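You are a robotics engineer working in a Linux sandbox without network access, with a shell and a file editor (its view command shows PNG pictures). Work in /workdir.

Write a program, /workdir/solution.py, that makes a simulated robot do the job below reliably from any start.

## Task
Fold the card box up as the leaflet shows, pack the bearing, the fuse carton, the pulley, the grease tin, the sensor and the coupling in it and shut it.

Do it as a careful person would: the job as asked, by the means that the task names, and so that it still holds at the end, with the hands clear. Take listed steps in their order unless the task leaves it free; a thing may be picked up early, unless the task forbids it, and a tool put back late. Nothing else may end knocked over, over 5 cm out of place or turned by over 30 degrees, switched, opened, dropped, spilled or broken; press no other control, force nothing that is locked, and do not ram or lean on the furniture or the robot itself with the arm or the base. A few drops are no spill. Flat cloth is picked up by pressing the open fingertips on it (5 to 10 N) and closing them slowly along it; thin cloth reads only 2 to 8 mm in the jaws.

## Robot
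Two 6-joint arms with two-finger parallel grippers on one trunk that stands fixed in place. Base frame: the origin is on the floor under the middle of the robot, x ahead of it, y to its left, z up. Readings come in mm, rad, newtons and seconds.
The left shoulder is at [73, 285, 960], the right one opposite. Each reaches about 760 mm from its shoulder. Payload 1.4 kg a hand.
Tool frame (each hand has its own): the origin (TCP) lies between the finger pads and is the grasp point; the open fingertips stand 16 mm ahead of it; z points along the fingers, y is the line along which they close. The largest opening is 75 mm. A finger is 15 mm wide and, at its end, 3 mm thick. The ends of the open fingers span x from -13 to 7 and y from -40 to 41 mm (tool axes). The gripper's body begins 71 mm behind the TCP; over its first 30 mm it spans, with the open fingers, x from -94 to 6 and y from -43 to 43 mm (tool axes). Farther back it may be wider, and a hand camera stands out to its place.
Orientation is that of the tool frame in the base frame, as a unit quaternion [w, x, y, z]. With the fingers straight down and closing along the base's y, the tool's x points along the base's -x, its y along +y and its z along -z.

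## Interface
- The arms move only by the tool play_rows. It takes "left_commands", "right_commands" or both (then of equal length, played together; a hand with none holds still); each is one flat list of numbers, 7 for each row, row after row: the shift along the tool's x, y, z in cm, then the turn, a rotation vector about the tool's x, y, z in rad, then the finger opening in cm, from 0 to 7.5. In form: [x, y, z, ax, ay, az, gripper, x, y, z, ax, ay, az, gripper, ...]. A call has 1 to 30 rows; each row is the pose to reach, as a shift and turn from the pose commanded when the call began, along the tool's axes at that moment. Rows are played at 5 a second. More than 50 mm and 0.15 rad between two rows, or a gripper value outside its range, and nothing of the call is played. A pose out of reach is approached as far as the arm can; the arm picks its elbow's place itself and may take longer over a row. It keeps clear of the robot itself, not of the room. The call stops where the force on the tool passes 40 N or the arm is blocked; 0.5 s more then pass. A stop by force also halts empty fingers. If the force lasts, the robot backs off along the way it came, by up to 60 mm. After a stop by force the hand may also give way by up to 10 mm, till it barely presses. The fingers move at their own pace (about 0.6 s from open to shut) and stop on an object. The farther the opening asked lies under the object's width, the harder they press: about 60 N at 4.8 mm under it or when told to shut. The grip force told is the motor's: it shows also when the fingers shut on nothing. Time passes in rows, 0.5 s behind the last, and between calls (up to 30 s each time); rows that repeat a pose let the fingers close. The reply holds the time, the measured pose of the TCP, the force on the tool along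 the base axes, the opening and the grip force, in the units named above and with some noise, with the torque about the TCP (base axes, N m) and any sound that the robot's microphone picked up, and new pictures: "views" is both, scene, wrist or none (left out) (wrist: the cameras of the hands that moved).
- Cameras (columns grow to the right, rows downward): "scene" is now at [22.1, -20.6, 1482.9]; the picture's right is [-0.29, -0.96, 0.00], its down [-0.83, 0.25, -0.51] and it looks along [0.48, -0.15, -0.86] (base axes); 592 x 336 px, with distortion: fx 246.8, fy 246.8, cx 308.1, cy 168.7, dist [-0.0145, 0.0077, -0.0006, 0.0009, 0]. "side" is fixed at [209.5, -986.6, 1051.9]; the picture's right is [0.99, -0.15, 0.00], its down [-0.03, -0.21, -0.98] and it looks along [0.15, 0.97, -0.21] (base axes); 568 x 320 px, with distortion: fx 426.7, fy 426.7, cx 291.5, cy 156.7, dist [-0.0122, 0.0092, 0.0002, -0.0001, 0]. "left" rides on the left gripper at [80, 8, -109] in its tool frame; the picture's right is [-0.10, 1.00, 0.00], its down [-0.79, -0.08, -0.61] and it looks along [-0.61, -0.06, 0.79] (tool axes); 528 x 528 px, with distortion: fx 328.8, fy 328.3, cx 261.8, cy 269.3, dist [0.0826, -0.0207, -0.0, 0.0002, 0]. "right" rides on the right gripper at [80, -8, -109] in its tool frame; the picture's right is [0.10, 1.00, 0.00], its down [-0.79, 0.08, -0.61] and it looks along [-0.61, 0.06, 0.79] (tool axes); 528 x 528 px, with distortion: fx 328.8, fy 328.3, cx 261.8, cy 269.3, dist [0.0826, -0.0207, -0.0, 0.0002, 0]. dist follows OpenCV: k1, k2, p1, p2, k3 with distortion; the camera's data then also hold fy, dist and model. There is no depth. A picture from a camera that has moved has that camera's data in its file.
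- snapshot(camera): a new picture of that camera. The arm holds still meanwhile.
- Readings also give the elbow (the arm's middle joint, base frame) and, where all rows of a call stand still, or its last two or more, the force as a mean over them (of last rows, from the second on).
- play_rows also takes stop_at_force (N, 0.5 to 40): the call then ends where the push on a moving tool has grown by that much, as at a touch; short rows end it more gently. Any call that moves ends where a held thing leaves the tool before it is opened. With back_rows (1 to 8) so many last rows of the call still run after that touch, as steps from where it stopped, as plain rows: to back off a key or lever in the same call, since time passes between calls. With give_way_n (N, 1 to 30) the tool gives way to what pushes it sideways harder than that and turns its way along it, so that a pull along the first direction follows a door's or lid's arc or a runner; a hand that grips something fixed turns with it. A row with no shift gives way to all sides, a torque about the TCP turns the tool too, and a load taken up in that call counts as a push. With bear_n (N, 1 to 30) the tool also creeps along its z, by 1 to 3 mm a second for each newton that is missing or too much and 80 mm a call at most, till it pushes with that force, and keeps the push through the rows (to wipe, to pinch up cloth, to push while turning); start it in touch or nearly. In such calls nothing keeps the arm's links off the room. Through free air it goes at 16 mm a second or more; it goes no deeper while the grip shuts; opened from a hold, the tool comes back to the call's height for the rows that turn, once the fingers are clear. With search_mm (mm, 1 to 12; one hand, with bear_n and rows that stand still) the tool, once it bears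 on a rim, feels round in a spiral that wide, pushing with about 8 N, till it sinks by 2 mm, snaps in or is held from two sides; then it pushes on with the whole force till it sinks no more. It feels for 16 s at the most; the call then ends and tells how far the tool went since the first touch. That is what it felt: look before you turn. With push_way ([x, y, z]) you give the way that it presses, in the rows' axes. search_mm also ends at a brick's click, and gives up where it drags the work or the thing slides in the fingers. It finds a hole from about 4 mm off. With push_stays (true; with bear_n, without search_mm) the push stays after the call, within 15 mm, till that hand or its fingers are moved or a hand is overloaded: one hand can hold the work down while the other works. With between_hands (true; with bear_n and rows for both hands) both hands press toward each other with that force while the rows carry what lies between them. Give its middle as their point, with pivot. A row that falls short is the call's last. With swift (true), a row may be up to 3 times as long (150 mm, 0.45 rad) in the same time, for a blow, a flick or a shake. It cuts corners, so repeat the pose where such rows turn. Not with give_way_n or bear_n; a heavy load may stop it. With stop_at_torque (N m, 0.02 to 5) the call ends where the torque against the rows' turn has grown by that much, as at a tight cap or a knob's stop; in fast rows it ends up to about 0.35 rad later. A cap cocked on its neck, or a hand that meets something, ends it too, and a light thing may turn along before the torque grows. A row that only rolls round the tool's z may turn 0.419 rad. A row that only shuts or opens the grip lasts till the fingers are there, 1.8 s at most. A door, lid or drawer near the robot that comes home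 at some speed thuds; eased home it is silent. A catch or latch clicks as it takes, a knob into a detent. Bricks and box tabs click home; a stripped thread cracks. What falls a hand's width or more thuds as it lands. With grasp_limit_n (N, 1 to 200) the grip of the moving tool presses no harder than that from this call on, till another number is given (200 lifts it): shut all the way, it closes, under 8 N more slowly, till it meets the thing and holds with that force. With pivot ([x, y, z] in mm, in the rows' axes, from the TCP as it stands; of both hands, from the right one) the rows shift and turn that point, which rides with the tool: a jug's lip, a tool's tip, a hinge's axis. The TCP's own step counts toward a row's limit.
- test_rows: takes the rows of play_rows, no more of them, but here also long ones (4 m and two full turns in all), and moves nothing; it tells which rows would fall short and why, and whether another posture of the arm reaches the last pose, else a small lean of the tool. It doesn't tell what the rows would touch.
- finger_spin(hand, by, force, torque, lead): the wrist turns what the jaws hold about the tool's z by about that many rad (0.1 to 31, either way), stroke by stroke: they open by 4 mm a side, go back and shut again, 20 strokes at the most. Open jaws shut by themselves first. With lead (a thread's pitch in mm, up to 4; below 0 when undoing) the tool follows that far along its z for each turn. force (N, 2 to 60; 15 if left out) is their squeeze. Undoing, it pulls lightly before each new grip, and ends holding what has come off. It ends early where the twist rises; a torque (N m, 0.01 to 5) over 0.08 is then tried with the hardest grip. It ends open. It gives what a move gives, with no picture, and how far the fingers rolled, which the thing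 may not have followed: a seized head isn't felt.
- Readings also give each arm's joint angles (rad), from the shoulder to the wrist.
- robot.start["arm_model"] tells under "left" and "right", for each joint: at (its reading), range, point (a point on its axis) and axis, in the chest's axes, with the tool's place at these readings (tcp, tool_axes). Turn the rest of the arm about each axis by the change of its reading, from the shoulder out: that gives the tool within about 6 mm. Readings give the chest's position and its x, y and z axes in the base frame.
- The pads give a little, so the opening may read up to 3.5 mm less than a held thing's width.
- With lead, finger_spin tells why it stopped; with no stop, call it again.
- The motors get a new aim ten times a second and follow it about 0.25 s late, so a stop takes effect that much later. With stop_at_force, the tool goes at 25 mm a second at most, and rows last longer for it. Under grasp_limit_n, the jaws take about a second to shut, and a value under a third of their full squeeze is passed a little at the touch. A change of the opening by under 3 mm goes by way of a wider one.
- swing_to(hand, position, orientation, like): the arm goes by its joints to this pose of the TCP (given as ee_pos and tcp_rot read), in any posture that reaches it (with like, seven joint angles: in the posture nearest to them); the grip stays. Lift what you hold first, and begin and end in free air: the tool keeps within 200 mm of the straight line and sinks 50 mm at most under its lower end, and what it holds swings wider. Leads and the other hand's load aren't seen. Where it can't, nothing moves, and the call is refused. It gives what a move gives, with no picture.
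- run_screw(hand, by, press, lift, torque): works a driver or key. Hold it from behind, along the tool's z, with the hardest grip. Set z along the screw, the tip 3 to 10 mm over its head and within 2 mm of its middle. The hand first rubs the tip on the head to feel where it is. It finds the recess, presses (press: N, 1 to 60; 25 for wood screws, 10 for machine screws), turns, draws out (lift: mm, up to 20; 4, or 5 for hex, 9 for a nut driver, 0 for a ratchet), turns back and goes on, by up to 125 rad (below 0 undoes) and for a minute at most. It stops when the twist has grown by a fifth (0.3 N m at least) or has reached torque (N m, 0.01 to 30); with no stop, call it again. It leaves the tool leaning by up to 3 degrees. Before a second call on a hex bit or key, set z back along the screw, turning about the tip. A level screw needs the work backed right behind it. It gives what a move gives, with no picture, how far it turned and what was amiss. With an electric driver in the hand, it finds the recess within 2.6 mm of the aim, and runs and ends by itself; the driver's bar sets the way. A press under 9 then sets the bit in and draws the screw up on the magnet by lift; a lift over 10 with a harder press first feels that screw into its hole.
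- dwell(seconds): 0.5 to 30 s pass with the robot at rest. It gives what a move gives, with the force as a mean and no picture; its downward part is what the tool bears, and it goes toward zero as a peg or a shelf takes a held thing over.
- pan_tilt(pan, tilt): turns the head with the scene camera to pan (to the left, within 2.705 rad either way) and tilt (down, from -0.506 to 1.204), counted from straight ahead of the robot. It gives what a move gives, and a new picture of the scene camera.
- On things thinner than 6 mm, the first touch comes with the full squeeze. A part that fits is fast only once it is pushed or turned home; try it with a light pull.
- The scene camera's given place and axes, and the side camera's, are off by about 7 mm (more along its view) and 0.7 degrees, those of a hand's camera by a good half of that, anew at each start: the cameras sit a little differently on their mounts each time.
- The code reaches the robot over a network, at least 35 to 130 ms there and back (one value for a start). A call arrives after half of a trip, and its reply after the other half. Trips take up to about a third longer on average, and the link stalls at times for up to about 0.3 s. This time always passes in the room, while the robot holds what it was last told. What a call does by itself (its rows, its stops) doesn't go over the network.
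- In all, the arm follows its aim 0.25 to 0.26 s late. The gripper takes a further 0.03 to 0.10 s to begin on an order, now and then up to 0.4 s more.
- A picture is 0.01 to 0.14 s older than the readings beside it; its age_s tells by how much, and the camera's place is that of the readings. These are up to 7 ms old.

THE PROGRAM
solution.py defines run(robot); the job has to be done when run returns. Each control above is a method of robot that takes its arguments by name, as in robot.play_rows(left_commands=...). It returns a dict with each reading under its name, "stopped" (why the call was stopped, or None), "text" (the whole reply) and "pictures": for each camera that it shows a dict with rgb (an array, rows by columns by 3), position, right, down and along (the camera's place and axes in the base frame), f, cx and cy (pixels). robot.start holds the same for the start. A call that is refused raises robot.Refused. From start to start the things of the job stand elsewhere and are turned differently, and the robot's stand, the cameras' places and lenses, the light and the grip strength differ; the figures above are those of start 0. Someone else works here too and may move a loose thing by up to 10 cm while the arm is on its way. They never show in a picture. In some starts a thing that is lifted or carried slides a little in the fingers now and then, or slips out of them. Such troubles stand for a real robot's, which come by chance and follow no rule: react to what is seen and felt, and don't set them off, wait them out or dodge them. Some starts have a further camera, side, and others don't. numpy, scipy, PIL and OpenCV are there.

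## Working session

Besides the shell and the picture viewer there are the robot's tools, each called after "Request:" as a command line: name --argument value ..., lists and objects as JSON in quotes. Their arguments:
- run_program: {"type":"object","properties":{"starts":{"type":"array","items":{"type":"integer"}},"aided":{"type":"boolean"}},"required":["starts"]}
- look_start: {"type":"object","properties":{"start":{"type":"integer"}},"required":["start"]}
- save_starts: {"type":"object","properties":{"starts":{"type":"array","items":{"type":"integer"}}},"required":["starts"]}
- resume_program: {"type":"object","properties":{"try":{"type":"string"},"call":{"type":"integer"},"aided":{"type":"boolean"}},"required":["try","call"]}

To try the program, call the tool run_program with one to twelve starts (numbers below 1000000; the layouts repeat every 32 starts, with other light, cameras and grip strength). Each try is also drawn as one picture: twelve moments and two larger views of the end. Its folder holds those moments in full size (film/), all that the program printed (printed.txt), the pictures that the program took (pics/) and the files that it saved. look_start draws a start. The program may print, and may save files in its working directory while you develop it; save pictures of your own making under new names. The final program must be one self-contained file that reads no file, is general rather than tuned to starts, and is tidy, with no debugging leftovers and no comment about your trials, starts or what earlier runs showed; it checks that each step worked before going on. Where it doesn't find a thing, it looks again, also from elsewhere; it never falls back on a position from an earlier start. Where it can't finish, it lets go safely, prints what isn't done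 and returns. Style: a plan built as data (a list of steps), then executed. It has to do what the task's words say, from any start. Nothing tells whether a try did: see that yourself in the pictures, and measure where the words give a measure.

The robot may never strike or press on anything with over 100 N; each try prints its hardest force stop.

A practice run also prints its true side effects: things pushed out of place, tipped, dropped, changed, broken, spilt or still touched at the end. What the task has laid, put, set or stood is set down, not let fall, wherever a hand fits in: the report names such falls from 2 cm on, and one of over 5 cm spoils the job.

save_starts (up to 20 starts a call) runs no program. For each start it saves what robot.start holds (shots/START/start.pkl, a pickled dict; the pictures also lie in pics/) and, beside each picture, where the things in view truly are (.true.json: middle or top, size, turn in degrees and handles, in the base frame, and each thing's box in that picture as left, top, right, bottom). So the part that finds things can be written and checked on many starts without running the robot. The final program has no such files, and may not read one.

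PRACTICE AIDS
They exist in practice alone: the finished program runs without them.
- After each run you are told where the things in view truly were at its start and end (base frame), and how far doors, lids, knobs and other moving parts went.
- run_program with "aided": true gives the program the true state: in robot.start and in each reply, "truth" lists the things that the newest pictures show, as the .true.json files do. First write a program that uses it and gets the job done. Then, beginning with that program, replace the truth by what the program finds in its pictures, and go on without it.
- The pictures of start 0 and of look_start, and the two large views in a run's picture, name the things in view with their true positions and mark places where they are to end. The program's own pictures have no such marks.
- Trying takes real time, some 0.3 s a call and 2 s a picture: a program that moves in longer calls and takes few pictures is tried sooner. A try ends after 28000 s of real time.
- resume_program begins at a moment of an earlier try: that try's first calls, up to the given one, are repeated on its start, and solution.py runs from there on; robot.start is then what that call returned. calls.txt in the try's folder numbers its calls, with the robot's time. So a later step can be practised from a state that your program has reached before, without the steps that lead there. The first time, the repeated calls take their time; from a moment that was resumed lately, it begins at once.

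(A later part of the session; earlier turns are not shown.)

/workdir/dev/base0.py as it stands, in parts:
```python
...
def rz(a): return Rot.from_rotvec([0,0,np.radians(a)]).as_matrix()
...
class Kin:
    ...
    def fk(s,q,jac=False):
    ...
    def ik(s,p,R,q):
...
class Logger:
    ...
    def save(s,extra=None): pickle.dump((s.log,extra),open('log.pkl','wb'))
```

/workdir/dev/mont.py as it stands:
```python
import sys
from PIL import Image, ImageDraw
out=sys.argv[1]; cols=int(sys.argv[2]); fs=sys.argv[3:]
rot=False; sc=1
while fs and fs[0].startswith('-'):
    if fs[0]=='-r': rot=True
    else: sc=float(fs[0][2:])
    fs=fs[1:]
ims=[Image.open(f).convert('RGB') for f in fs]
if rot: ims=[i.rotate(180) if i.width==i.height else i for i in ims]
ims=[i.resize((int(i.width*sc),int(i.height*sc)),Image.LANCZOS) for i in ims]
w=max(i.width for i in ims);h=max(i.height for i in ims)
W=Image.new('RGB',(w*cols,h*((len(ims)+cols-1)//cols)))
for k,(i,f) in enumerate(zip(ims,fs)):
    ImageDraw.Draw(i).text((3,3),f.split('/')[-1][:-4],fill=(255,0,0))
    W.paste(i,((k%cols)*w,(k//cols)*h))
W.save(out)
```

```bash
cd /workdir && sed -n 1,72p runs/004_start3/printed.txt | cut -c1-150; cat > dev/an1.py <<'EOF'
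exec(open('dev/base0.py').read())
log,C=pickle.load(open('runs/004_start3/log.pkl','rb'))
K=Kin(log[0][2],'left')
np.set_printoptions(precision=3,linewidth=220)
qp=K.q0
for i,h,(p,R) in C:
    if h!='left' or log[i][0]!='play_rows':continue
    r=log[i][2]; q=np.array(r['left_joint angles'])[K.I]
    a,B=K.fk(q); qc,e=K.ik(p,R,q)
    if i>45 or i<4: print(i,'fkerr',np.round(a-r['left_ee_pos'],1),'q',np.round(q,2),'dq',np.round(qc-qp,2),'q-qc (mrad)',np.round((q-qc)*1000))
    qp=qc
EOF
python3 dev/an1.py
```

```text
right to [ 300. -400. 1000.] err [ 0.2 -1.7 -5.5] [-0.68  1.03  0.  ] F [2.6, -0.4, -0.6] t 2.2
time_s: 2.2
left_ee_pos: [324.6, 83.4, 954.1]
left_tcp_rot: [0.006, 0.003, 1.0, -0.012]
left_wrist_force: [-1.0, 0.6, -0.2]
left_wrist_torque: [0.03, -0.02, -0.01]
left_grip_width: 75.0
left_grasp_force: 0.1
left_joint angles: [0.607, 0.384, 0.0, 1.466, 1.267, 1.557, 0.6]
left_elbow: [158.0, 231.9, 1205.0]
right_ee_pos: [300.2, -401.7, 994.5]
right_tcp_rot: [-0.002, 0.003, 1.0, 0.002]
right_wrist_force: [2.6, -0.4, -0.6]
right_wrist_torque: [-0.08, 0.02, -0.06]
right_grip_width: 75.0
right_grasp_force: 0.0
right_joint angles: [-0.347, 0.119, 0.0, 1.642, 1.386, 1.566, -0.342]
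right_elbow: [108.1, -317.1, 1221.8]
right joints allow a turn about the tool's z of: [2.618, -1.745]
chest position: [-0.1, -0.1, 960.1]
chest axes: [[1.0, 0.0, 0.0], [0.0, 1.0, 0.0], [0.0, 0.0, 1.0]]
head pan, tilt: [0.115, 1.044]
dict_keys(['stopped', 'text', 'time_s', 'left_ee_pos', 'left_tcp_rot', 'left_wrist_force', 'left_wrist_torque', 'left_grip_width', 'left_grasp_force',
left to [380. 200. 880.] err [ 0.8 -1.3  6.2] [-0.34 -0.69  0.11] F [-0.4, 0.5, 1.3] t 3.8
  dwell [ 0.7 -1.2  6.1] [-0.3, 0.0, 1.0]
  dwell [ 0.6 -1.   5.9] [0.2, -0.2, 1.0]
left to [384. 200. 880.] err [-4.4 -0.2  1.4] [-0.11  0.34  0.11] F [-3.0, 0.0, -0.6] t 9.6
left to [388. 200. 880.] err [-2.4 -1.4  1.8] [-0.23 -0.23  0.11] F [-3.2, 1.2, -0.5] t 10.3
left to [392. 200. 880.] err [-0.9 -1.9  2.1] [-0.34 -0.69  0.11] F [-3.9, 0.1, 0.4] t 11.1
left to [396. 200. 880.] err [-0.6 -1.5  2.4] [-0.34 -0.69  0.11] F [-3.9, 1.3, -0.3] t 11.8
left to [400. 200. 880.] err [-0.6 -2.   2. ] [-0.34 -0.8   0.11] F [-4.7, 0.9, -1.7] t 12.6
left to [404. 200. 880.] err [-0.2 -2.8  2.6] [-0.34 -0.8   0.11] F [-2.4, 0.1, 0.0] t 13.3
left to [408. 200. 880.] err [ 0.1 -1.8  3.1] [-0.34 -0.92  0.11] F [-2.8, -0.6, -0.4] t 14.1
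left to [404. 200. 880.] err [ 2.  -1.3  1.4] [-0.34 -0.57  0.11] F [2.3, -0.7, -0.2] t 14.8
left to [400. 200. 880.] err [ 0.6 -0.7 -2.1] [0.   0.46 0.  ] F [1.6, -1.0, -0.5] t 15.6
left to [396. 200. 880.] err [-1.7  0.2 -3.5] [0.11 1.15 0.  ] F [4.1, -1.4, -0.2] t 16.3
left to [392. 200. 880.] err [-0.6  0.7 -3.1] [ 0.11  1.15 -0.11] F [3.7, -1.1, 0.1] t 17.1
left to [388. 200. 880.] err [-0.6  1.1 -3.1] [ 0.11  1.15 -0.11] F [3.4, -0.5, -0.7] t 17.8
left to [384. 200. 880.] err [-0.8  1.9 -3.9] [ 0.11  1.15 -0.23] F [3.1, -0.6, -0.3] t 18.6
left to [380. 200. 880.] err [-0.5  2.5 -3.3] [ 0.11  1.03 -0.23] F [4.0, -1.0, -0.7] t 19.3
left to [380. 204. 880.] err [-1.6  0.3 -3.9] [ 0.11  1.15 -0.11] F [1.5, -0.7, 0.5] t 20.1
left to [380. 208. 880.] err [-1.4 -1.1 -3.7] [0.11 1.03 0.  ] F [2.4, -1.5, 0.0] t 20.8
left to [380. 212. 880.] err [-1.9 -0.8 -3.1] [0.11 1.03 0.11] F [4.2, -2.0, 0.3] t 21.6
left to [380. 216. 880.] err [-1.5 -1.4 -3.4] [0.11 1.03 0.23] F [2.9, -0.9, 0.0] t 22.3
left to [380. 220. 880.] err [-2.  -1.2 -3.3] [0.11 1.03 0.11] F [1.9, -0.4, 0.2] t 23.1
left to [380. 224. 880.] err [-0.8 -0.4 -3.4] [0.11 1.03 0.23] F [1.2, -0.4, 0.4] t 23.8
left to [380. 228. 880.] err [-1.2 -1.2 -3.7] [0.11 1.15 0.11] F [2.2, -1.4, 0.1] t 24.6
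left to [380. 224. 880.] err [-1.5  1.2 -3.4] [0.11 1.03 0.  ] F [4.2, -1.3, 0.3] t 25.3
left to [380. 220. 880.] err [-2.   4.1 -3.6] [ 0.11  1.03 -0.11] F [1.9, 0.5, -0.1] t 26.1
left to [380. 216. 880.] err [-2.7  3.  -4. ] [ 0.11  1.03 -0.34] F [-0.7, 0.7, 0.3] t 26.8
left to [380. 212. 880.] err [-4.3  3.  -3.6] [ 0.11  1.15 -0.34] F [-2.2, 1.4, -1.2] t 27.6
left to [380. 208. 880.] err [-4.5  3.1 -3.3] [ 0.11  1.15 -0.34] F [-1.4, 0.2, -0.7] t 28.3
left to [380. 204. 880.] err [-4.   2.5 -2.8] [ 0.    0.8  -0.34] F [-0.5, 1.1, -1.3] t 29.1
left to [380. 200. 880.] err [-3.4  2.5 -1.6] [ 0.    0.46 -0.34] F [-1.3, -0.2, -0.8] t 29.8
left to [380. 200. 884.] err [-1.   2.2 -3.1] [-0.11  0.23 -0.46] F [-2.0, 1.2, -0.9] t 30.6
left to [380. 200. 888.] err [-0.7  1.7 -4. ] [-0.11  0.23 -0.34] F [-0.6, 0.8, -2.0] t 31.3
left to [380. 200. 892.] err [-1.4  1.9 -5.9] [ 0.    0.46 -0.34] F [0.0, 0.3, -2.1] t 32.1
left to [380. 200. 896.] err [-1.9  2.1 -6.9] [ 0.    0.8  -0.34] F [0.4, 0.3, -1.4] t 32.8
left to [380. 200. 900.] err [-2.5  2.3 -7.8] [ 0.11  0.92 -0.34] F [0.5, 0.2, -1.6] t 33.5
left to [380. 200. 904.] err [-1.3  1.6 -6.8] [ 0.    0.8  -0.34] F [-0.9, 0.4, -1.4] t 34.3
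left to [380. 200. 908.] err [-1.2  1.8 -7.6] [ 0.11  0.92 -0.34] F [0.0, 0.0, -0.9] t 35.0
left to [380. 200. 904.] err [-0.7  1.6 -4.1] [ 0.    0.8  -0.34] F [0.5, 0.6, -1.9] t 35.8
left to [380. 200. 900.] err [-0.1  1.4 -1. ] [ 0.    0.57 -0.34] F [1.3, -0.3, 0.6] t 36.5
left to [380. 200. 896.] err [ 0.1  1.4 -0.1] [-0.11  0.46 -0.34] F [2.2, -0.5, -0.1] t 37.3
left to [380. 200. 892.] err [-1.6  1.8  0.1] [ 0.    0.46 -0.34] F [1.7, 0.3, -0.3] t 38.0
left to [380. 200. 888.] err [-0.9  1.4  1.6] [-0.11  0.23 -0.34] F [-1.0, 0.8, 0.4] t 38.8
left to [380. 200. 884.] err [-0.4  1.4  2.7] [-0.23  0.   -0.34] F [0.0, 0.2, 0.7] t 39.5
left to [380. 200. 880.] err [0.1 1.2 3.9] [-0.34 -0.34 -0.34] F [-0.6, 1.1, 0.6] t 40.3
left to [414.65 183.96 824.51] err [ 1.05 -1.66  4.59] [-0.87 -0.22  0.68] F [2.0, 0.0, 0.8] t 43.0
  dwell [ 0.85 -1.66  4.49] [-0.4, -0.1, 0.3]
left to [409.19 275.9  879.8 ] err [-1.49 -1.7  -4.  ] [ 0.25  0.89 -0.54] F [4.3, 0.4, -0.3] t 48.7
  dwell [-1.59 -1.4  -4.3 ] [2.2, 0.2, -0.6]
2 fkerr [-0.  -0.3  0. ] q [0.27 0.44 1.65 1.03 1.57 0.27] dq [-0.34  0.08  0.19 -0.24  0.01 -0.33] q-qc (mrad) [  2. -14.  -7.   8.  -4.   4.]
46 fkerr [-0.  -0.7 -0.1] q [0.26 0.45 1.66 1.03 1.57 0.26] dq [-0.    0.    0.01 -0.01  0.    0.  ] q-qc (mrad) [ -2. -10.  -2.   5.  -4.  -8.]
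47 fkerr [ 0.3 -0.4  0.2] q [ 0.57  0.65  1.69  0.8   2.01 -0.64] dq [ 0.31  0.2   0.04 -0.23  0.45 -0.92] q-qc (mrad) [ -2.  -9. -13.  14. -10.   9.]
50 fkerr [ 0.3 -0.4  0.3] q [-0.24  0.35  1.98  0.67  1.09  0.91] dq [-0.82 -0.32  0.28 -0.12 -0.94  1.57] q-qc (mrad) [ 8. 14. -7.  9.  7. -3.]
53 fkerr [-0.2 -0.6  0. ] q [ 0.44  0.52  1.87  0.84  1.74 -0.47] dq [ 0.69  0.17 -0.1   0.16  0.67 -1.39] q-qc (mrad) [ -3.  14. -14.  14. -11.   9.]
56 fkerr [0.4 0.1 0.2] q [0.09 0.58 1.34 1.4  1.46 1.23] dq [-0.35  0.06 -0.54  0.58 -0.3   1.72] q-qc (mrad) [  2.  14.  -5. -10.   7. -17.]
59 fkerr [-0.4 -0.2 -0.1] q [0.11 0.56 1.72 0.79 1.44 0.67] dq [ 0.02 -0.    0.36 -0.62 -0.03 -0.59] q-qc (mrad) [-6. -0.  8. -0. 10.  7.]
62 fkerr [-0.2 -0.2 -0.1] q [-0.03  0.52  1.46  1.3   1.44 -0.38] dq [-0.15 -0.06 -0.26  0.52  0.02 -1.05] q-qc (mrad) [  5.  17.   8. -10. -12.   6.]
65 fkerr [ 0.1 -0.3 -0.1] q [0.29 0.48 1.67 1.01 1.82 1.25] dq [ 0.33 -0.01  0.21 -0.29  0.38  1.65] q-qc (mrad) [ -4. -12.   8.  -6. -13. -12.]
68 fkerr [-0.7 -0.2 -0.1] q [0.32 0.04 2.31 0.36 1.57 1.01] dq [ 0.03 -0.46  0.65 -0.67 -0.26 -0.26] q-qc (mrad) [ 0.  9. -6. 13.  8. 11.]
71 fkerr [-0.3 -0.1 -0.1] q [0.42 0.46 1.85 0.77 1.78 0.64] dq [ 0.11  0.44 -0.47  0.43  0.23 -0.37] q-qc (mrad) [ -4. -16.  12.  -7. -11.   9.]
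74 fkerr [-0.4 -0.1 -0.3] q [ 0.25  0.12  2.29  0.58  1.92 -0.76] dq [-0.18 -0.37  0.46 -0.2   0.13 -1.4 ] q-qc (mrad) [ 5. 13. -7. 11. -6. 11.]
77 fkerr [ 0.2 -0.3  0.2] q [ 0.16  0.48  1.73  1.01  2.   -0.04] dq [-0.09  0.39 -0.58  0.45  0.08  0.74] q-qc (mrad) [  4. -15.  10.  -9.  -8. -11.]
80 fkerr [ 0.2 -0.1  0.5] q [0.15 0.34 1.76 1.12 1.96 1.24] dq [-0.01 -0.17  0.05  0.1  -0.05  1.28] q-qc (mrad) [  1.  18. -11.  -5.   7. -10.]
83 fkerr [ 0.2 -0.2 -0.2] q [-0.29  0.05  2.05  0.92  1.38  0.52] dq [-0.44 -0.29  0.29 -0.2  -0.58 -0.75] q-qc (mrad) [ 5. 14. -9.  4.  7. 10.]
86 fkerr [-0.1 -0.7  0.1] q [0.1  0.7  1.44 1.02 1.94 0.22] dq [ 0.39  0.67 -0.63  0.11  0.58 -0.3 ] q-qc (mrad) [ -1.  -9.   5.  -8. -10.  14.]
89 fkerr [ 0.2 -0.2  0. ] q [ 0.17  0.5   1.72  1.37  1.49 -0.94] dq [ 0.08 -0.22  0.29  0.35 -0.47 -1.16] q-qc (mrad) [ -6.  12.  -1. -17.   6.   8.]
92 fkerr [-0.1 -0.8  0.5] q [0.15 0.1  1.95 0.84 1.41 0.29] dq [-0.03 -0.4   0.23 -0.55 -0.07  1.25] q-qc (mrad) [-1.  9. -6.  7. -9. -7.]
95 fkerr [ 0.1 -0.6 -0.1] q [ 0.34  0.91  1.08  1.2   1.62 -0.17] dq [ 0.2   0.83 -0.86  0.36  0.21 -0.47] q-qc (mrad) [ -7. -10.  -9.   2. -14.   4.]
98 fkerr [-0.3 -0.4  0.4] q [0.   0.58 1.75 0.98 1.81 0.8 ] dq [-0.35 -0.36  0.67 -0.22  0.19  0.99] q-qc (mrad) [  7.  17. -11.   8. -11. -12.]
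101 fkerr [-0.2 -0.1  0.3] q [0.43 0.24 2.19 0.72 1.82 0.82] dq [ 0.43 -0.33  0.43 -0.27  0.01  0.  ] q-qc (mrad) [ -2.   3.   0.  13. -15.   2.]
104 fkerr [ 0.1 -0.2  0.3] q [ 0.36  0.78  0.98  1.34  1.46 -0.71] dq [-0.07  0.55 -1.21  0.63 -0.38 -1.53] q-qc (mrad) [ 4. -7. -5. -3.  8.  4.]
107 fkerr [-0.2 -0.8 -0.5] q [ 0.09  0.16  2.    0.7   1.78 -0.39] dq [-0.28 -0.65  1.03 -0.64  0.33  0.33] q-qc (mrad) [  5.  22. -11.   9. -12.  -7.]
110 fkerr [-0.5  0.  -0.4] q [0.09 0.36 1.9  0.57 1.66 1.26] dq [ 0.01  0.24 -0.11 -0.14 -0.14  1.66] q-qc (mrad) [ -7. -14.  -6.  14.   7.  -7.]
113 fkerr [-0.4 -0.4 -0.1] q [0.1  0.78 1.38 0.98 1.24 0.56] dq [ 0.01  0.43 -0.54  0.44 -0.42 -0.72] q-qc (mrad) [ -3. -19.  18. -15.   9.   9.]
116 fkerr [-0.2 -0.2  0.2] q [-0.02  0.16  2.04  0.7   1.63  0.17] dq [-0.13 -0.65  0.69 -0.31  0.41 -0.39] q-qc (mrad) [  3.  16. -14.  18. -10.   7.]
120 fkerr [ 0.2 -0.1 -0.1] q [0.26 0.49 1.73 0.91 1.58 0.26] dq [ 0.29  0.35 -0.33  0.24 -0.07  0.11] q-qc (mrad) [ -5. -13.   8.  -7.   9.  -8.]
121 fkerr [-0.4 -0.1 -0.3] q [0.26 0.69 1.84 0.61 1.58 0.26] dq [-0.    0.23  0.12 -0.36 -0.    0.  ] q-qc (mrad) [ -5. -42. -14.  48.   9.  -8.]
```

```bash
cd /workdir && ls runs/004_start3/pics/*left.png | wc -l; python3 dev/mont.py /tmp/a.png 6 -r -s0.55 $(ls runs/004_start3/pics/*left.png | tail -24)
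```

```text
25
```

View /tmp/a.png

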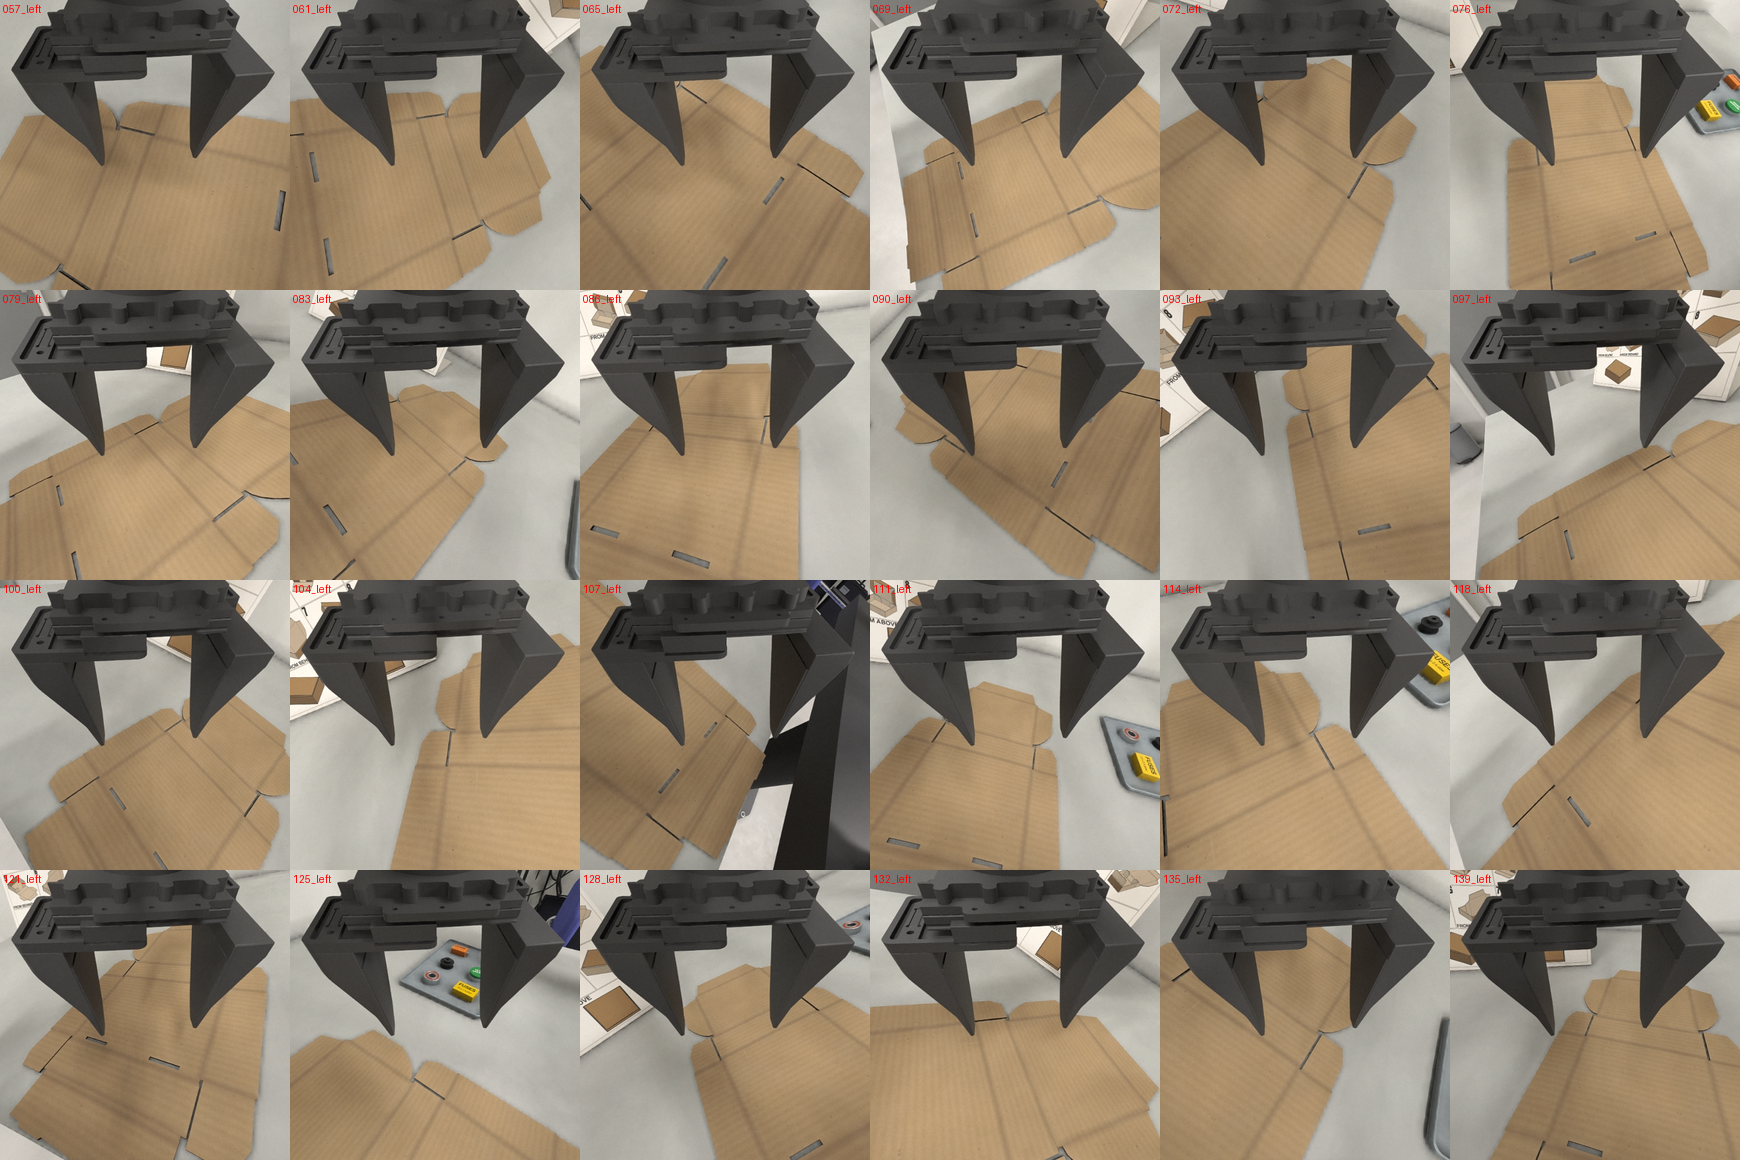

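```bash
cd /workdir && cat > dev/ortho0.py <<'EOF'
exec(open('dev/base0.py').read())
import cv2
log,C=pickle.load(open('runs/004_start3/log.pkl','rb'))
def proj(pic,X):
    Rc=np.array([pic['right'],pic['down'],pic['along']]); Y=(X-pic['position'])@Rc.T
    z=np.maximum(Y[...,2],1e-3);x=Y[...,0]/z;y=Y[...,1]/z;r2=np.minimum(x*x+y*y,2.0);k1,k2,p1,p2,k3=pic['dist']
    d=1+k1*r2+k2*r2*r2
    return np.stack([pic['f']*(x*d+2*p1*x*y+p2*(r2+2*x*x))+pic['cx'],pic['fy']*(y*d+p1*(r2+2*y*y)+2*p2*x*y)+pic['cy']],-1)
gx,gy=np.meshgrid(np.arange(-170,170,1.),np.arange(340,-220,-1.))
X=np.stack([gx,gy,gx*0+3],-1)@rz(-95).T+[377,257,740]
ims=[]
for n,kw,r in log:
    if n=='snapshot':
        p=r['pictures']['left']; uv=proj(p,X).astype(np.float32)
        ims.append(cv2.remap(p['rgb'],uv[...,0],uv[...,1],cv2.INTER_LINEAR))
for im in ims:
    for x in(-91.5,91.5): cv2.line(im,(int(170+x),0),(int(170+x),560),(0,255,0),1)
    for y in(-76.5,76.5): cv2.line(im,(0,int(340-y)),(340,int(340-y)),(0,255,0),1)
Image.fromarray(np.vstack([np.hstack([ims[i] for i in (1,3,5,6,12)]),np.hstack([ims[i] for i in (14,15,18,19,23)])])).save('/tmp/a.png')
print([ (k,type(v)) for k,v in log[-3][2].items()][-6:])
EOF
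python3 dev/ortho0.py
```

```text
[('stopped', <class 'NoneType'>), ('text', <class 'str'>), ('left hand would fall short', <class 'str'>), ('truth', <class 'list'>), ('pictures', <class 'dict'>)]
```

View /tmp/a.png

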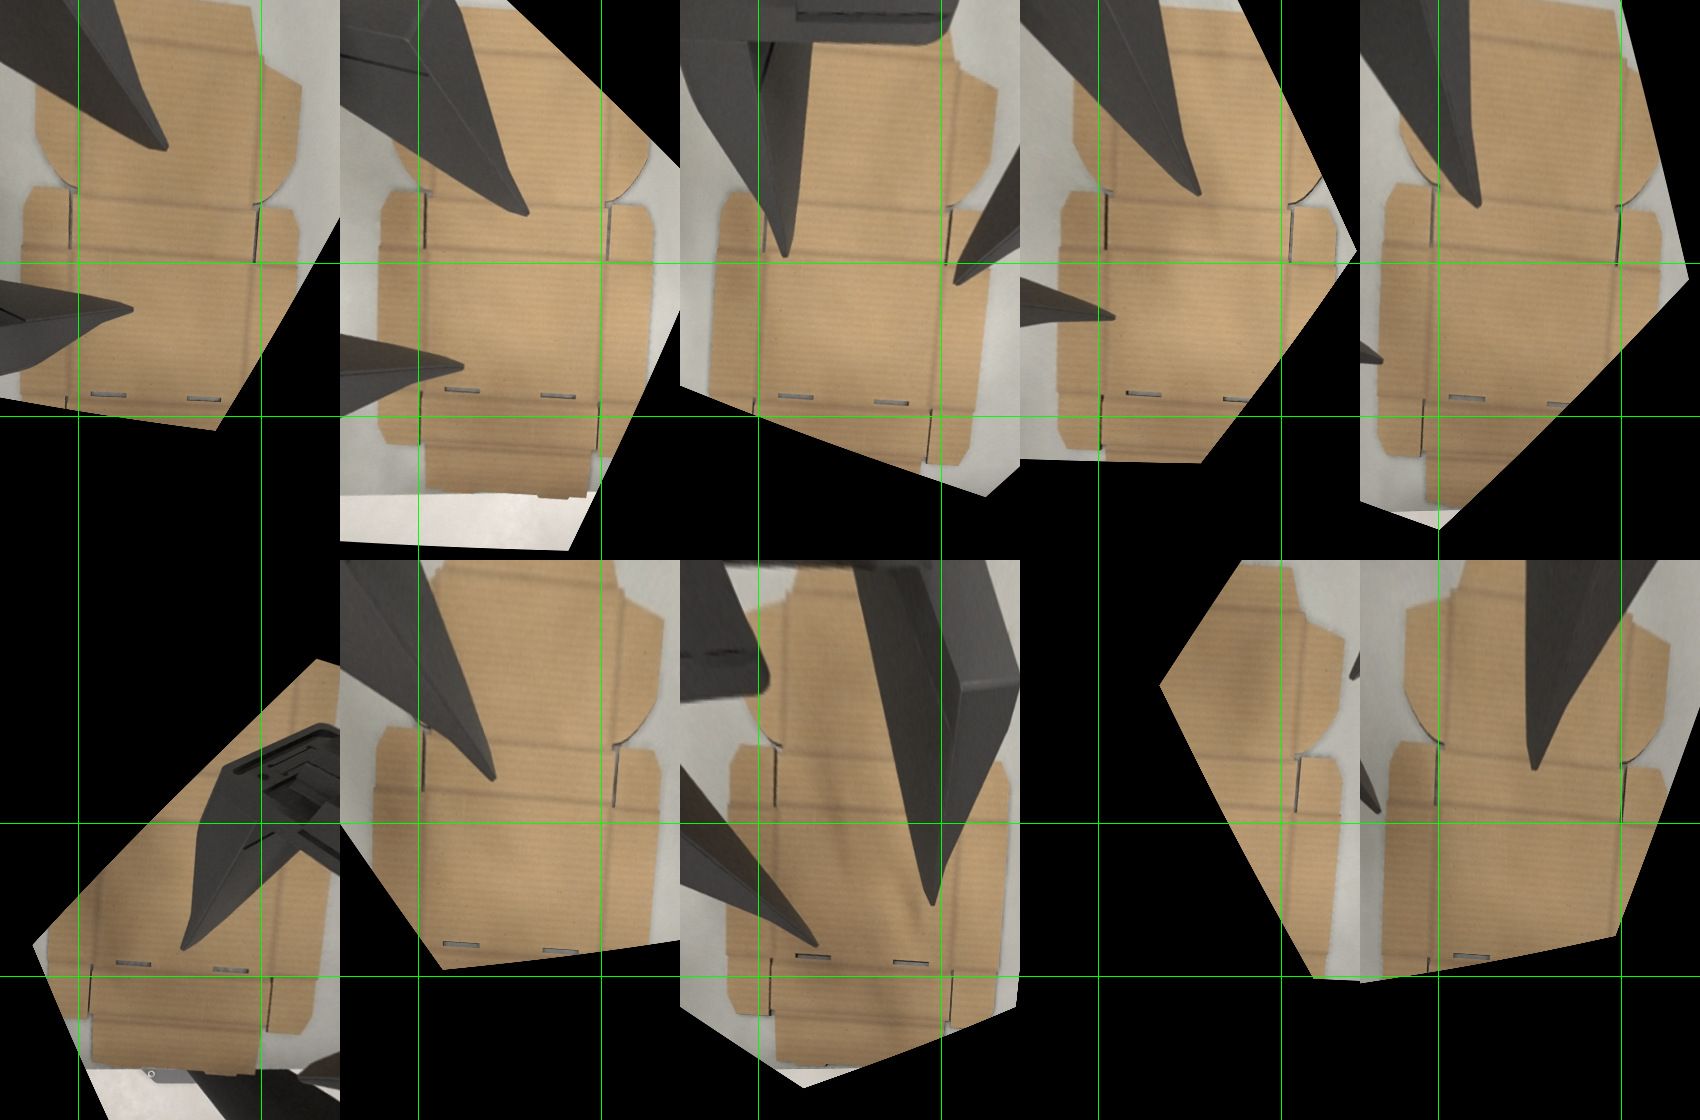

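```bash
cd /workdir && cat > dev/flat.py <<'EOF'
import cv2
from scipy.ndimage import map_coordinates, gaussian_filter
def camR(pic): return Rot.from_matrix(np.array([pic['right'],pic['down'],pic['along']]).T).as_matrix()
def projc(pic,Y):
    z=np.maximum(Y[...,2],1e-3);x=Y[...,0]/z;y=Y[...,1]/z;r2=np.minimum(x*x+y*y,2.0);k1,k2,p1,p2,k3=pic['dist']
    d=1+k1*r2+k2*r2*r2
    return np.stack([pic['f']*(x*d+2*p1*x*y+p2*(r2+2*x*x))+pic['cx'],pic['fy']*(y*d+p1*(r2+2*y*y)+2*p2*x*y)+pic['cy']],-1)
HALF=[(0,-177),(31,-177),(32,-180),(63,-180),(64,-177),(86,-177),(86,-127),None,(94,-131),(130,-131),(139,-112),(139,-74),(141,-73),(141,73),(139,74),(139,112),(130,128),(94,128),None,(92,130),(105,138),(118,158),(125,185),(125,245),(88,262),None,(86,270),(78,312),(0,312)]
def outline(HALF,step=5):
    P=[];T=[]
    for sg in(1,-1):
        for a,b in zip(HALF[:-1],HALF[1:]):
            if a is None or b is None: continue
            a=np.array(a,float)*[sg,1];b=np.array(b,float)*[sg,1];L=np.linalg.norm(b-a)
            if L<6:continue
            n=max(1,int(L/step))
            for t in (np.arange(n)+.5)/n: P.append([*(a+(b-a)*t),3]);T.append([*(sg*(b-a)/L),0])
    return np.array(P),np.array(T)
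def creases(step=6):
    P=[];T=[]
    for a,b in [((91.5,-68),(91.5,68)),((-91.5,-68),(-91.5,68)),((-85,76.5),(85,76.5)),((-25,-76.5),(25,-76.5)),((-80,125.6),(80,125.6)),((88,140),(88,255)),((-88,140),(-88,255))]:
        a=np.array(a,float);b=np.array(b,float);L=np.linalg.norm(b-a);n=int(L/step)
        for t in (np.arange(n)+.5)/n: P.append([*(a+(b-a)*t),3]);T.append([*((b-a)/L),0])
    return np.array(P),np.array(T)
def feats(pic):
    a=pic['rgb'].astype(np.float32); v=a.mean(2)
    return gaussian_filter((a[...,0]-a[...,2]),0.8), gaussian_filter(v,0.8)
def gripmask(pics):
    m=np.max([p['rgb'].mean(2) for p in pics],0)
    m=cv2.morphologyEx((m<110).astype(np.uint8),cv2.MORPH_CLOSE,np.ones((9,9)))
    return cv2.dilate(m,np.ones((9,9)))>0
def fitflat(pic,R,t,bad,HALF=HALF,ranges=(45,30,15,8,4,3,3)):
    # R,t: box -> camera
    c,v=feats(pic); P,T=outline(HALF); N=np.cross(T,[0,0,1]); P2,T2=creases();N2=np.cross(T2,[0,0,1])
    for rg in ranges:
        rows=[];res=[]
        for kind,(A,TT,NN) in enumerate([(P,T,N),(P2,T2,N2)]):
            if kind==1 and rg>8: continue
            Y=A@R.T+t;uv=projc(pic,Y);d=projc(pic,Y+TT@R.T)-uv;d/=np.linalg.norm(d,axis=1)[:,None];n=np.c_[d[:,1],-d[:,0]]
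            n*=np.sign(((projc(pic,Y+NN@R.T)-uv)*n).sum(1))[:,None]
            s=np.arange(-rg-6,rg+6.01,.5);S=uv[:,None]+n[:,None]*s[None,:,None]
            ok=(Y[:,2]>30)
            b=map_coordinates(bad.astype(float),[S[...,1],S[...,0]],order=0,cval=1)>0
            if kind==0:
                pr=map_coordinates(c,[S[...,1],S[...,0]],order=1); g=np.roll(pr,2,1)-np.roll(pr,-2,1);th=12
            else:
                pr=gaussian_filter(map_coordinates(v,[S[...,1],S[...,0]],order=1),(0,2)); g=(np.roll(pr,10,1)+np.roll(pr,-10,1))/2-pr;th=2
            g[b|np.roll(b,4,1)|np.roll(b,-4,1)]=0;g[:,:12]=0;g[:,-12:]=0
            k=g.argmax(1);i=np.arange(len(k));ok&=(g[i,k]>th)&(k>12)&(k<len(s)-13)&~b[:,len(s)//2]
            k=np.clip(k,1,len(s)-2);off=s[k]+.5*np.clip(.5*(g[i,k-1]-g[i,k+1])/(g[i,k-1]-2*g[i,k]+g[i,k+1]-1e-6),-1,1)
            J=np.zeros((len(A),6))
            for j in range(3):
                e=np.eye(3)[j];J[:,j]=((projc(pic,Y+e*.1)-uv)*n).sum(1)*10;J[:,3+j]=((projc(pic,Y+np.cross(e,Y)*1e-4)-uv)*n).sum(1)*1e4
            rows.append(J[ok]);res.append(off[ok])
        J=np.vstack(rows);r=np.concatenate(res);x=np.zeros(6)
        for it in range(8):
            e=r-J@x;w=1/(1+(e/max(.6,rg/(2+it)))**2)
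            H=J.T@(J*w[:,None])+np.diag([1,1,1,1e5,1e5,1e5])*(rg/15)**2*.3;x=np.linalg.solve(H,J.T@(w*r))
        Q=Rot.from_rotvec(x[3:]).as_matrix();R=Q@R;t=Q@t+x[:3]
    return R,t,len(r),np.median(np.abs(r-J@x)),np.linalg.inv(H)
EOF
cat > dev/ortho1.py <<'EOF'
exec(open('dev/base0.py').read());exec(open('dev/flat.py').read())
log,C=pickle.load(open('runs/004_start3/log.pkl','rb'))
S=[r for n,kw,r in log if n=='snapshot'];bad=gripmask([r['pictures']['left'] for r in S])
gx,gy=np.meshgrid(np.arange(-160,160,.4),np.arange(330,-200,-.4));G=np.stack([gx,gy,gx*0+3],-1)
acc=np.zeros(gx.shape+(3,));W=np.zeros(gx.shape);out=[]
for r in S:
    p=r['pictures']['left'];Rc=camR(p);B=rz(-99);b=np.array([390,257,740])
    R,t,n,e,Cv=fitflat(p,Rc.T@B,Rc.T@(b-p['position']),bad)
    B=rz(-95);b=np.array([377,257,740]);Rt=B@R.T;pt=b-Rt@t
    print(n,round(e,2),pt-p['position'],np.degrees(Rot.from_matrix(Rt@Rc.T).as_rotvec()),np.sqrt(np.diag(Cv))[:3]); out.append((r,R,t,n,e,Cv))
    if e>.6 or n<80: continue
    Y=G@R.T+t;uv=projc(p,Y).astype(np.float32);im=cv2.remap(p['rgb'],uv[...,0],uv[...,1],cv2.INTER_CUBIC)
    w=cv2.remap((~bad).astype(np.float32),uv[...,0],uv[...,1],cv2.INTER_NEAREST)*(200/np.linalg.norm(Y,axis=-1))**8
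    acc+=im*w[...,None];W+=w
pickle.dump(out,open('/tmp/fits.pkl','wb'))
im=(acc/np.maximum(W,1e-9)[...,None]).astype(np.uint8);np.save('/tmp/ortho.npy',im)
def show(x0,x1,y0,y1,sc):
    a=im[int((330-y1)/.4):int((330-y0)/.4),int((x0+160)/.4):int((x1+160)/.4)];a=cv2.resize(a,None,fx=sc*.4,fy=sc*.4,interpolation=cv2.INTER_CUBIC)
    for x in range(x0,x1,10):
        for y in range(y0,y1,10): cv2.circle(a,(int((x-x0+.2)*sc),int((y1-y+.2)*sc)),1,(0,0,255),-1)
    for x in range(x0,x1,20): cv2.putText(a,str(x),(int((x-x0)*sc)-10,12),0,.4,(255,0,0))
    for y in range(y0,y1,20): cv2.putText(a,str(y),(0,int((y1-y)*sc)+4),0,.4,(255,0,0))
    for A,Bq in zip(HALF[:-1],HALF[1:]):
        if A and Bq:
            for sg in(1,-1):cv2.line(a,(int((sg*A[0]-x0+.2)*sc),int((y1-A[1]+.2)*sc)),(int((sg*Bq[0]-x0+.2)*sc),int((y1-Bq[1]+.2)*sc)),(0,255,0),1)
    return a
Image.fromarray(np.hstack([show(-160,160,70,330,4)[:,:],show(0,160,-190,70,4)])).save('/tmp/a.png')
EOF
python3 dev/ortho1.py
```

```text
152 0.27 [ 0.83 12.44 10.  ] [0.45 1.6  3.63] [0.56 0.83 0.42]
223 0.26 [ 7.86  0.7  13.41] [-2.75  4.6   2.97] [0.45 0.93 0.26]
118 0.35 [-0.64  6.74 10.24] [1.12 1.98 4.47] [0.8  0.69 0.22]
276 0.43 [ 8.58 -3.9   7.45] [0.81 2.78 3.34] [0.68 0.78 0.19]
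175 0.38 [ 3.59 -1.49 11.64] [-0.13  3.73  4.12] [0.68 0.6  0.19]
239 0.29 [ 2.4   1.6  12.77] [-0.45  3.66  3.59] [1.32 0.86 0.37]
231 0.3 [ 5.47 -0.6   7.12] [-0.01  2.02  3.63] [0.5  0.63 0.17]
236 0.34 [0.09 2.5  5.88] [-0.85  3.78  3.42] [0.5  0.68 0.33]
195 0.24 [0.11 2.18 9.03] [0.24 2.27 3.86] [0.5  0.51 0.27]
186 0.3 [0.11 8.36 5.89] [-1.19  2.66  3.36] [0.51 1.03 0.31]
158 0.33 [ 3.94 -3.15 11.2 ] [-0.03  2.01  3.67] [0.95 0.95 0.5 ]
168 0.31 [10.23 -4.94  1.11] [0.38 1.68 3.82] [1.37 1.06 0.58]
245 0.23 [ 3.3  -3.83 12.1 ] [-2.63  3.37  3.48] [0.79 0.72 0.55]
127 0.41 [-0.91  3.7  14.88] [-2.34  2.01  3.89] [0.94 0.91 0.95]
152 0.29 [ 2.2  14.54  9.11] [0.62 2.29 4.05] [0.78 1.11 0.28]
246 0.22 [-3.15  2.21  9.67] [-0.89  3.93  3.51] [0.96 0.63 0.3 ]
165 0.38 [ 1.29  2.29 14.5 ] [1.54 3.18 3.86] [0.88 0.6  0.49]
96 0.31 [ 0.31 -9.9  -3.44] [2.34 0.66 2.72] [1.   0.86 0.52]
230 0.41 [ 3.97 -1.44  6.07] [1.05 2.26 3.83] [0.61 0.57 0.14]
141 0.26 [-0.4   5.77 13.47] [1.84 3.79 3.35] [1.31 2.81 1.09]
219 0.27 [-5.56  3.9   4.44] [-2.16  2.59  3.21] [0.67 0.77 0.34]
182 0.29 [ 4.93 -1.34  8.07] [-1.56  3.22  3.69] [0.56 1.02 0.4 ]
122 0.39 [ 5.07  2.99 14.8 ] [-0.24  4.19  3.56] [0.78 0.95 0.47]
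245 0.39 [-2.95 -1.63  8.71] [-2.22  3.01  3.33] [0.81 0.51 0.42]
```

View /tmp/a.png

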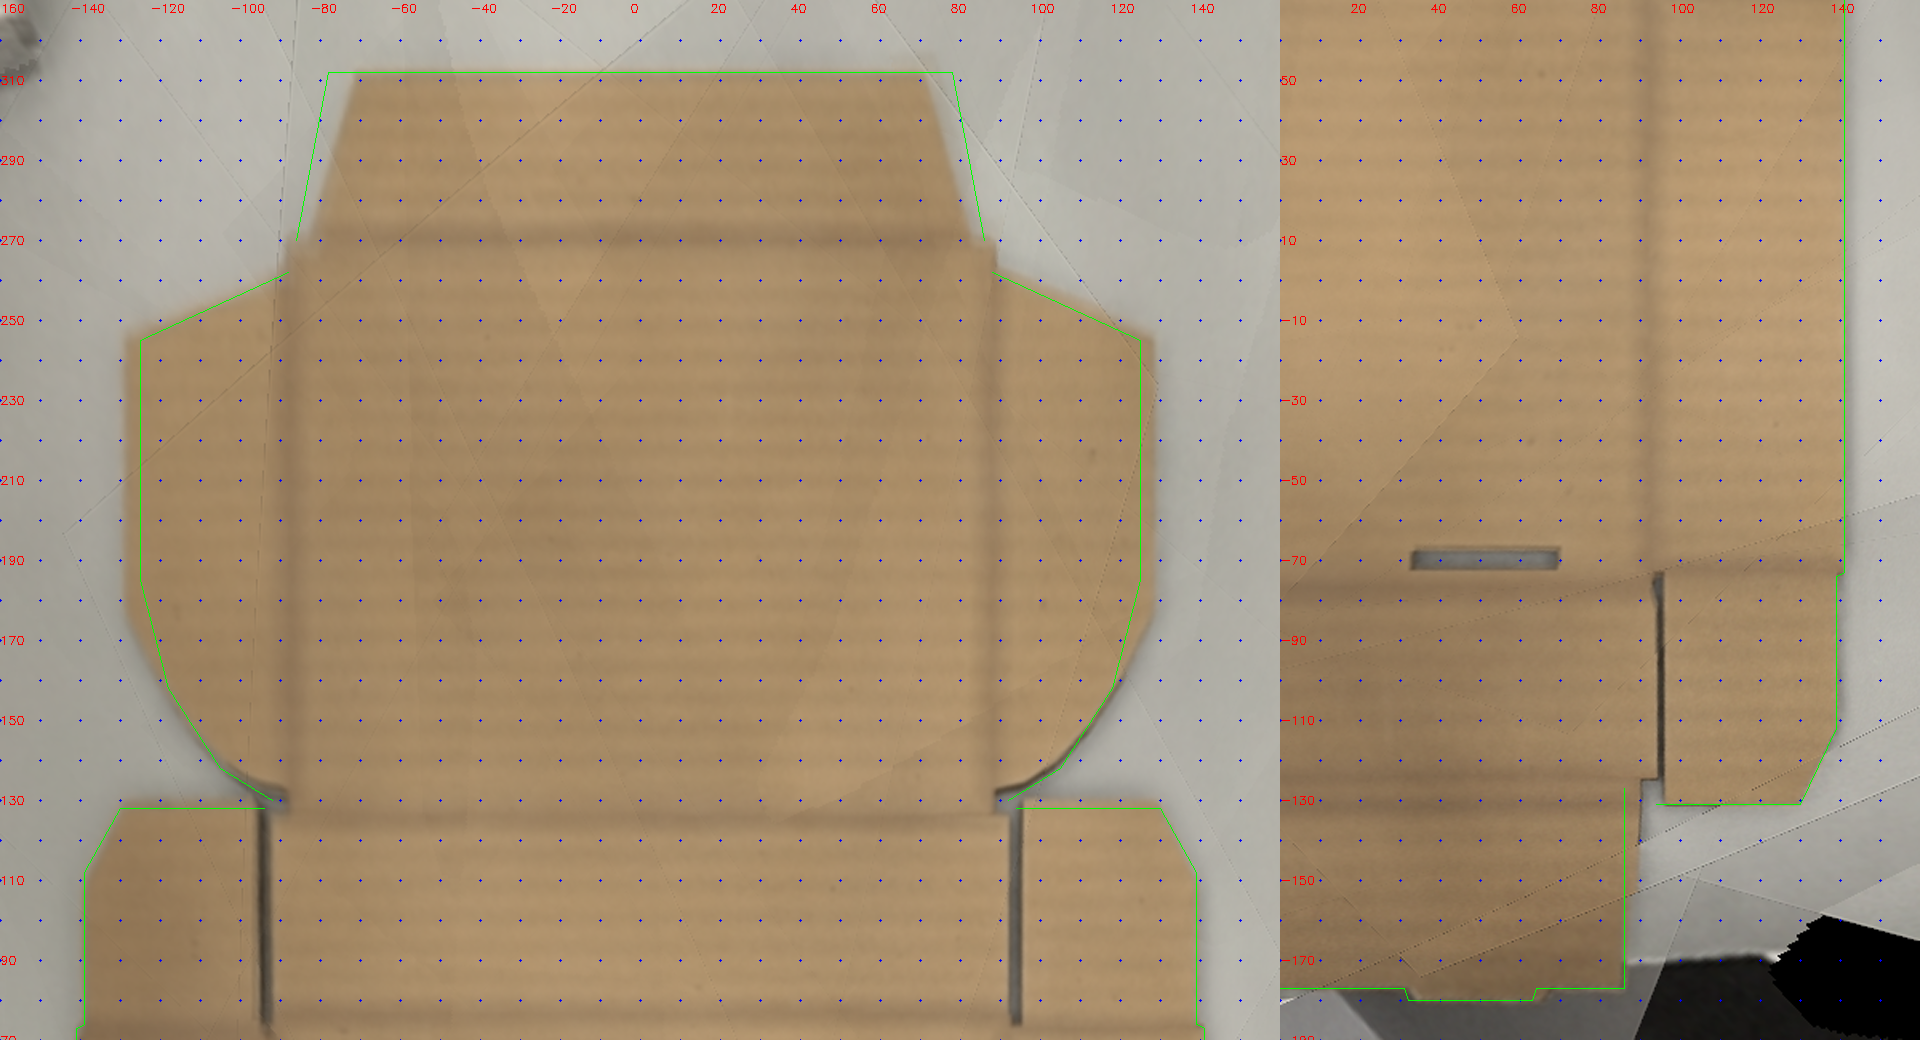

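```bash
cd /workdir && python3 - <<'EOF'
s=open('dev/flat.py').read()
i=s.index('HALF=[');j=s.index('\n',i)
s=s[:i]+"HALF=[(0,-177),(32,-177),(35,-180.5),(65,-180.5),(68,-177),(87,-177),(89.5,-128),None,(96,-131),(130,-131),(138.5,-112),(138.5,-74),(140.7,-73),(140.7,73),(138.5,74),(138.5,112),(130,131),(96,131),None,(89,132),(95,133.5),(105,139),(118,158),(128,178),(128,247),(89,264),None,(82.5,271),(71,312),(0,312),None,(69,-72.3),(33,-72.3),None,(33,-67.3),(69,-67.3)]"+s[j:]
s=s.replace("(69,-72.3),(33,-72.3),None,(33,-67.3),(69,-67.3)","(69,-72.3),(33,-72.3),None,(33,-67.3),(69,-67.3)")
open('dev/flat.py','w').write(s)
EOF
python3 dev/ortho1.py
```

```text
197 0.34 [ 0.75 12.72  9.51] [0.39 1.53 3.59] [0.44 0.65 0.24]
284 0.34 [ 7.9   0.12 12.95] [-2.67  4.55  3.05] [0.38 0.74 0.19]
149 0.26 [-0.12  9.77 10.78] [0.72 2.14 3.99] [0.62 0.61 0.25]
312 0.38 [ 9.42 -2.41  8.38] [0.55 2.87 3.56] [0.63 0.74 0.17]
194 0.33 [ 3.44  0.42 12.  ] [-0.48  3.72  4.05] [0.51 0.51 0.17]
271 0.19 [ 1.1   2.06 11.79] [-0.58  3.41  3.65] [1.03 0.69 0.23]
262 0.29 [5.72 0.17 7.73] [-0.18  2.07  3.66] [0.42 0.47 0.15]
272 0.25 [0.38 3.09 5.77] [-0.95  3.74  3.43] [0.35 0.52 0.2 ]
226 0.26 [0.09 2.67 8.83] [0.18 2.24 3.82] [0.43 0.45 0.19]
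230 0.33 [-1.97  8.54  4.2 ] [-1.21  2.1   3.19] [0.38 0.88 0.28]
188 0.29 [ 0.71 -0.33  9.34] [-0.51  1.28  3.31] [0.75 0.87 0.38]
195 0.27 [5.27 1.22 6.66] [-1.12  1.29  3.1 ] [1.03 0.86 0.62]
289 0.27 [ 4.23 -1.41 11.1 ] [-2.97  3.39  3.34] [0.65 0.6  0.44]
166 0.33 [ 1.31 -0.25  9.06] [-1.06  1.49  3.69] [0.82 0.83 0.84]
195 0.48 [ 2.32 14.78  9.48] [0.68 2.34 3.88] [0.74 0.95 0.22]
293 0.22 [-2.93  2.88  9.13] [-1.02  3.89  3.56] [0.79 0.57 0.2 ]
197 0.42 [ 0.45  6.41 13.55] [0.6  2.87 3.91] [0.81 0.54 0.44]
132 0.2 [ 4.65 -3.66  9.16] [-0.68  1.4   2.88] [0.71 0.87 0.45]
239 0.34 [1.68 2.43 9.06] [0.19 2.25 3.78] [0.59 0.43 0.22]
164 0.24 [-1.99  8.2  10.98] [1.28 3.43 3.52] [1.28 2.26 0.99]
244 0.24 [-5.46  2.86  4.37] [-1.97  2.53  3.18] [0.55 0.67 0.22]
207 0.27 [ 4.73 -0.49  7.48] [-1.62  3.15  3.53] [0.49 0.71 0.34]
126 0.39 [ 5.09  3.41 14.27] [-0.36  4.12  3.63] [0.76 0.93 0.48]
284 0.29 [-2.45 -2.48  8.15] [-2.11  2.96  3.39] [0.6  0.39 0.24]
```

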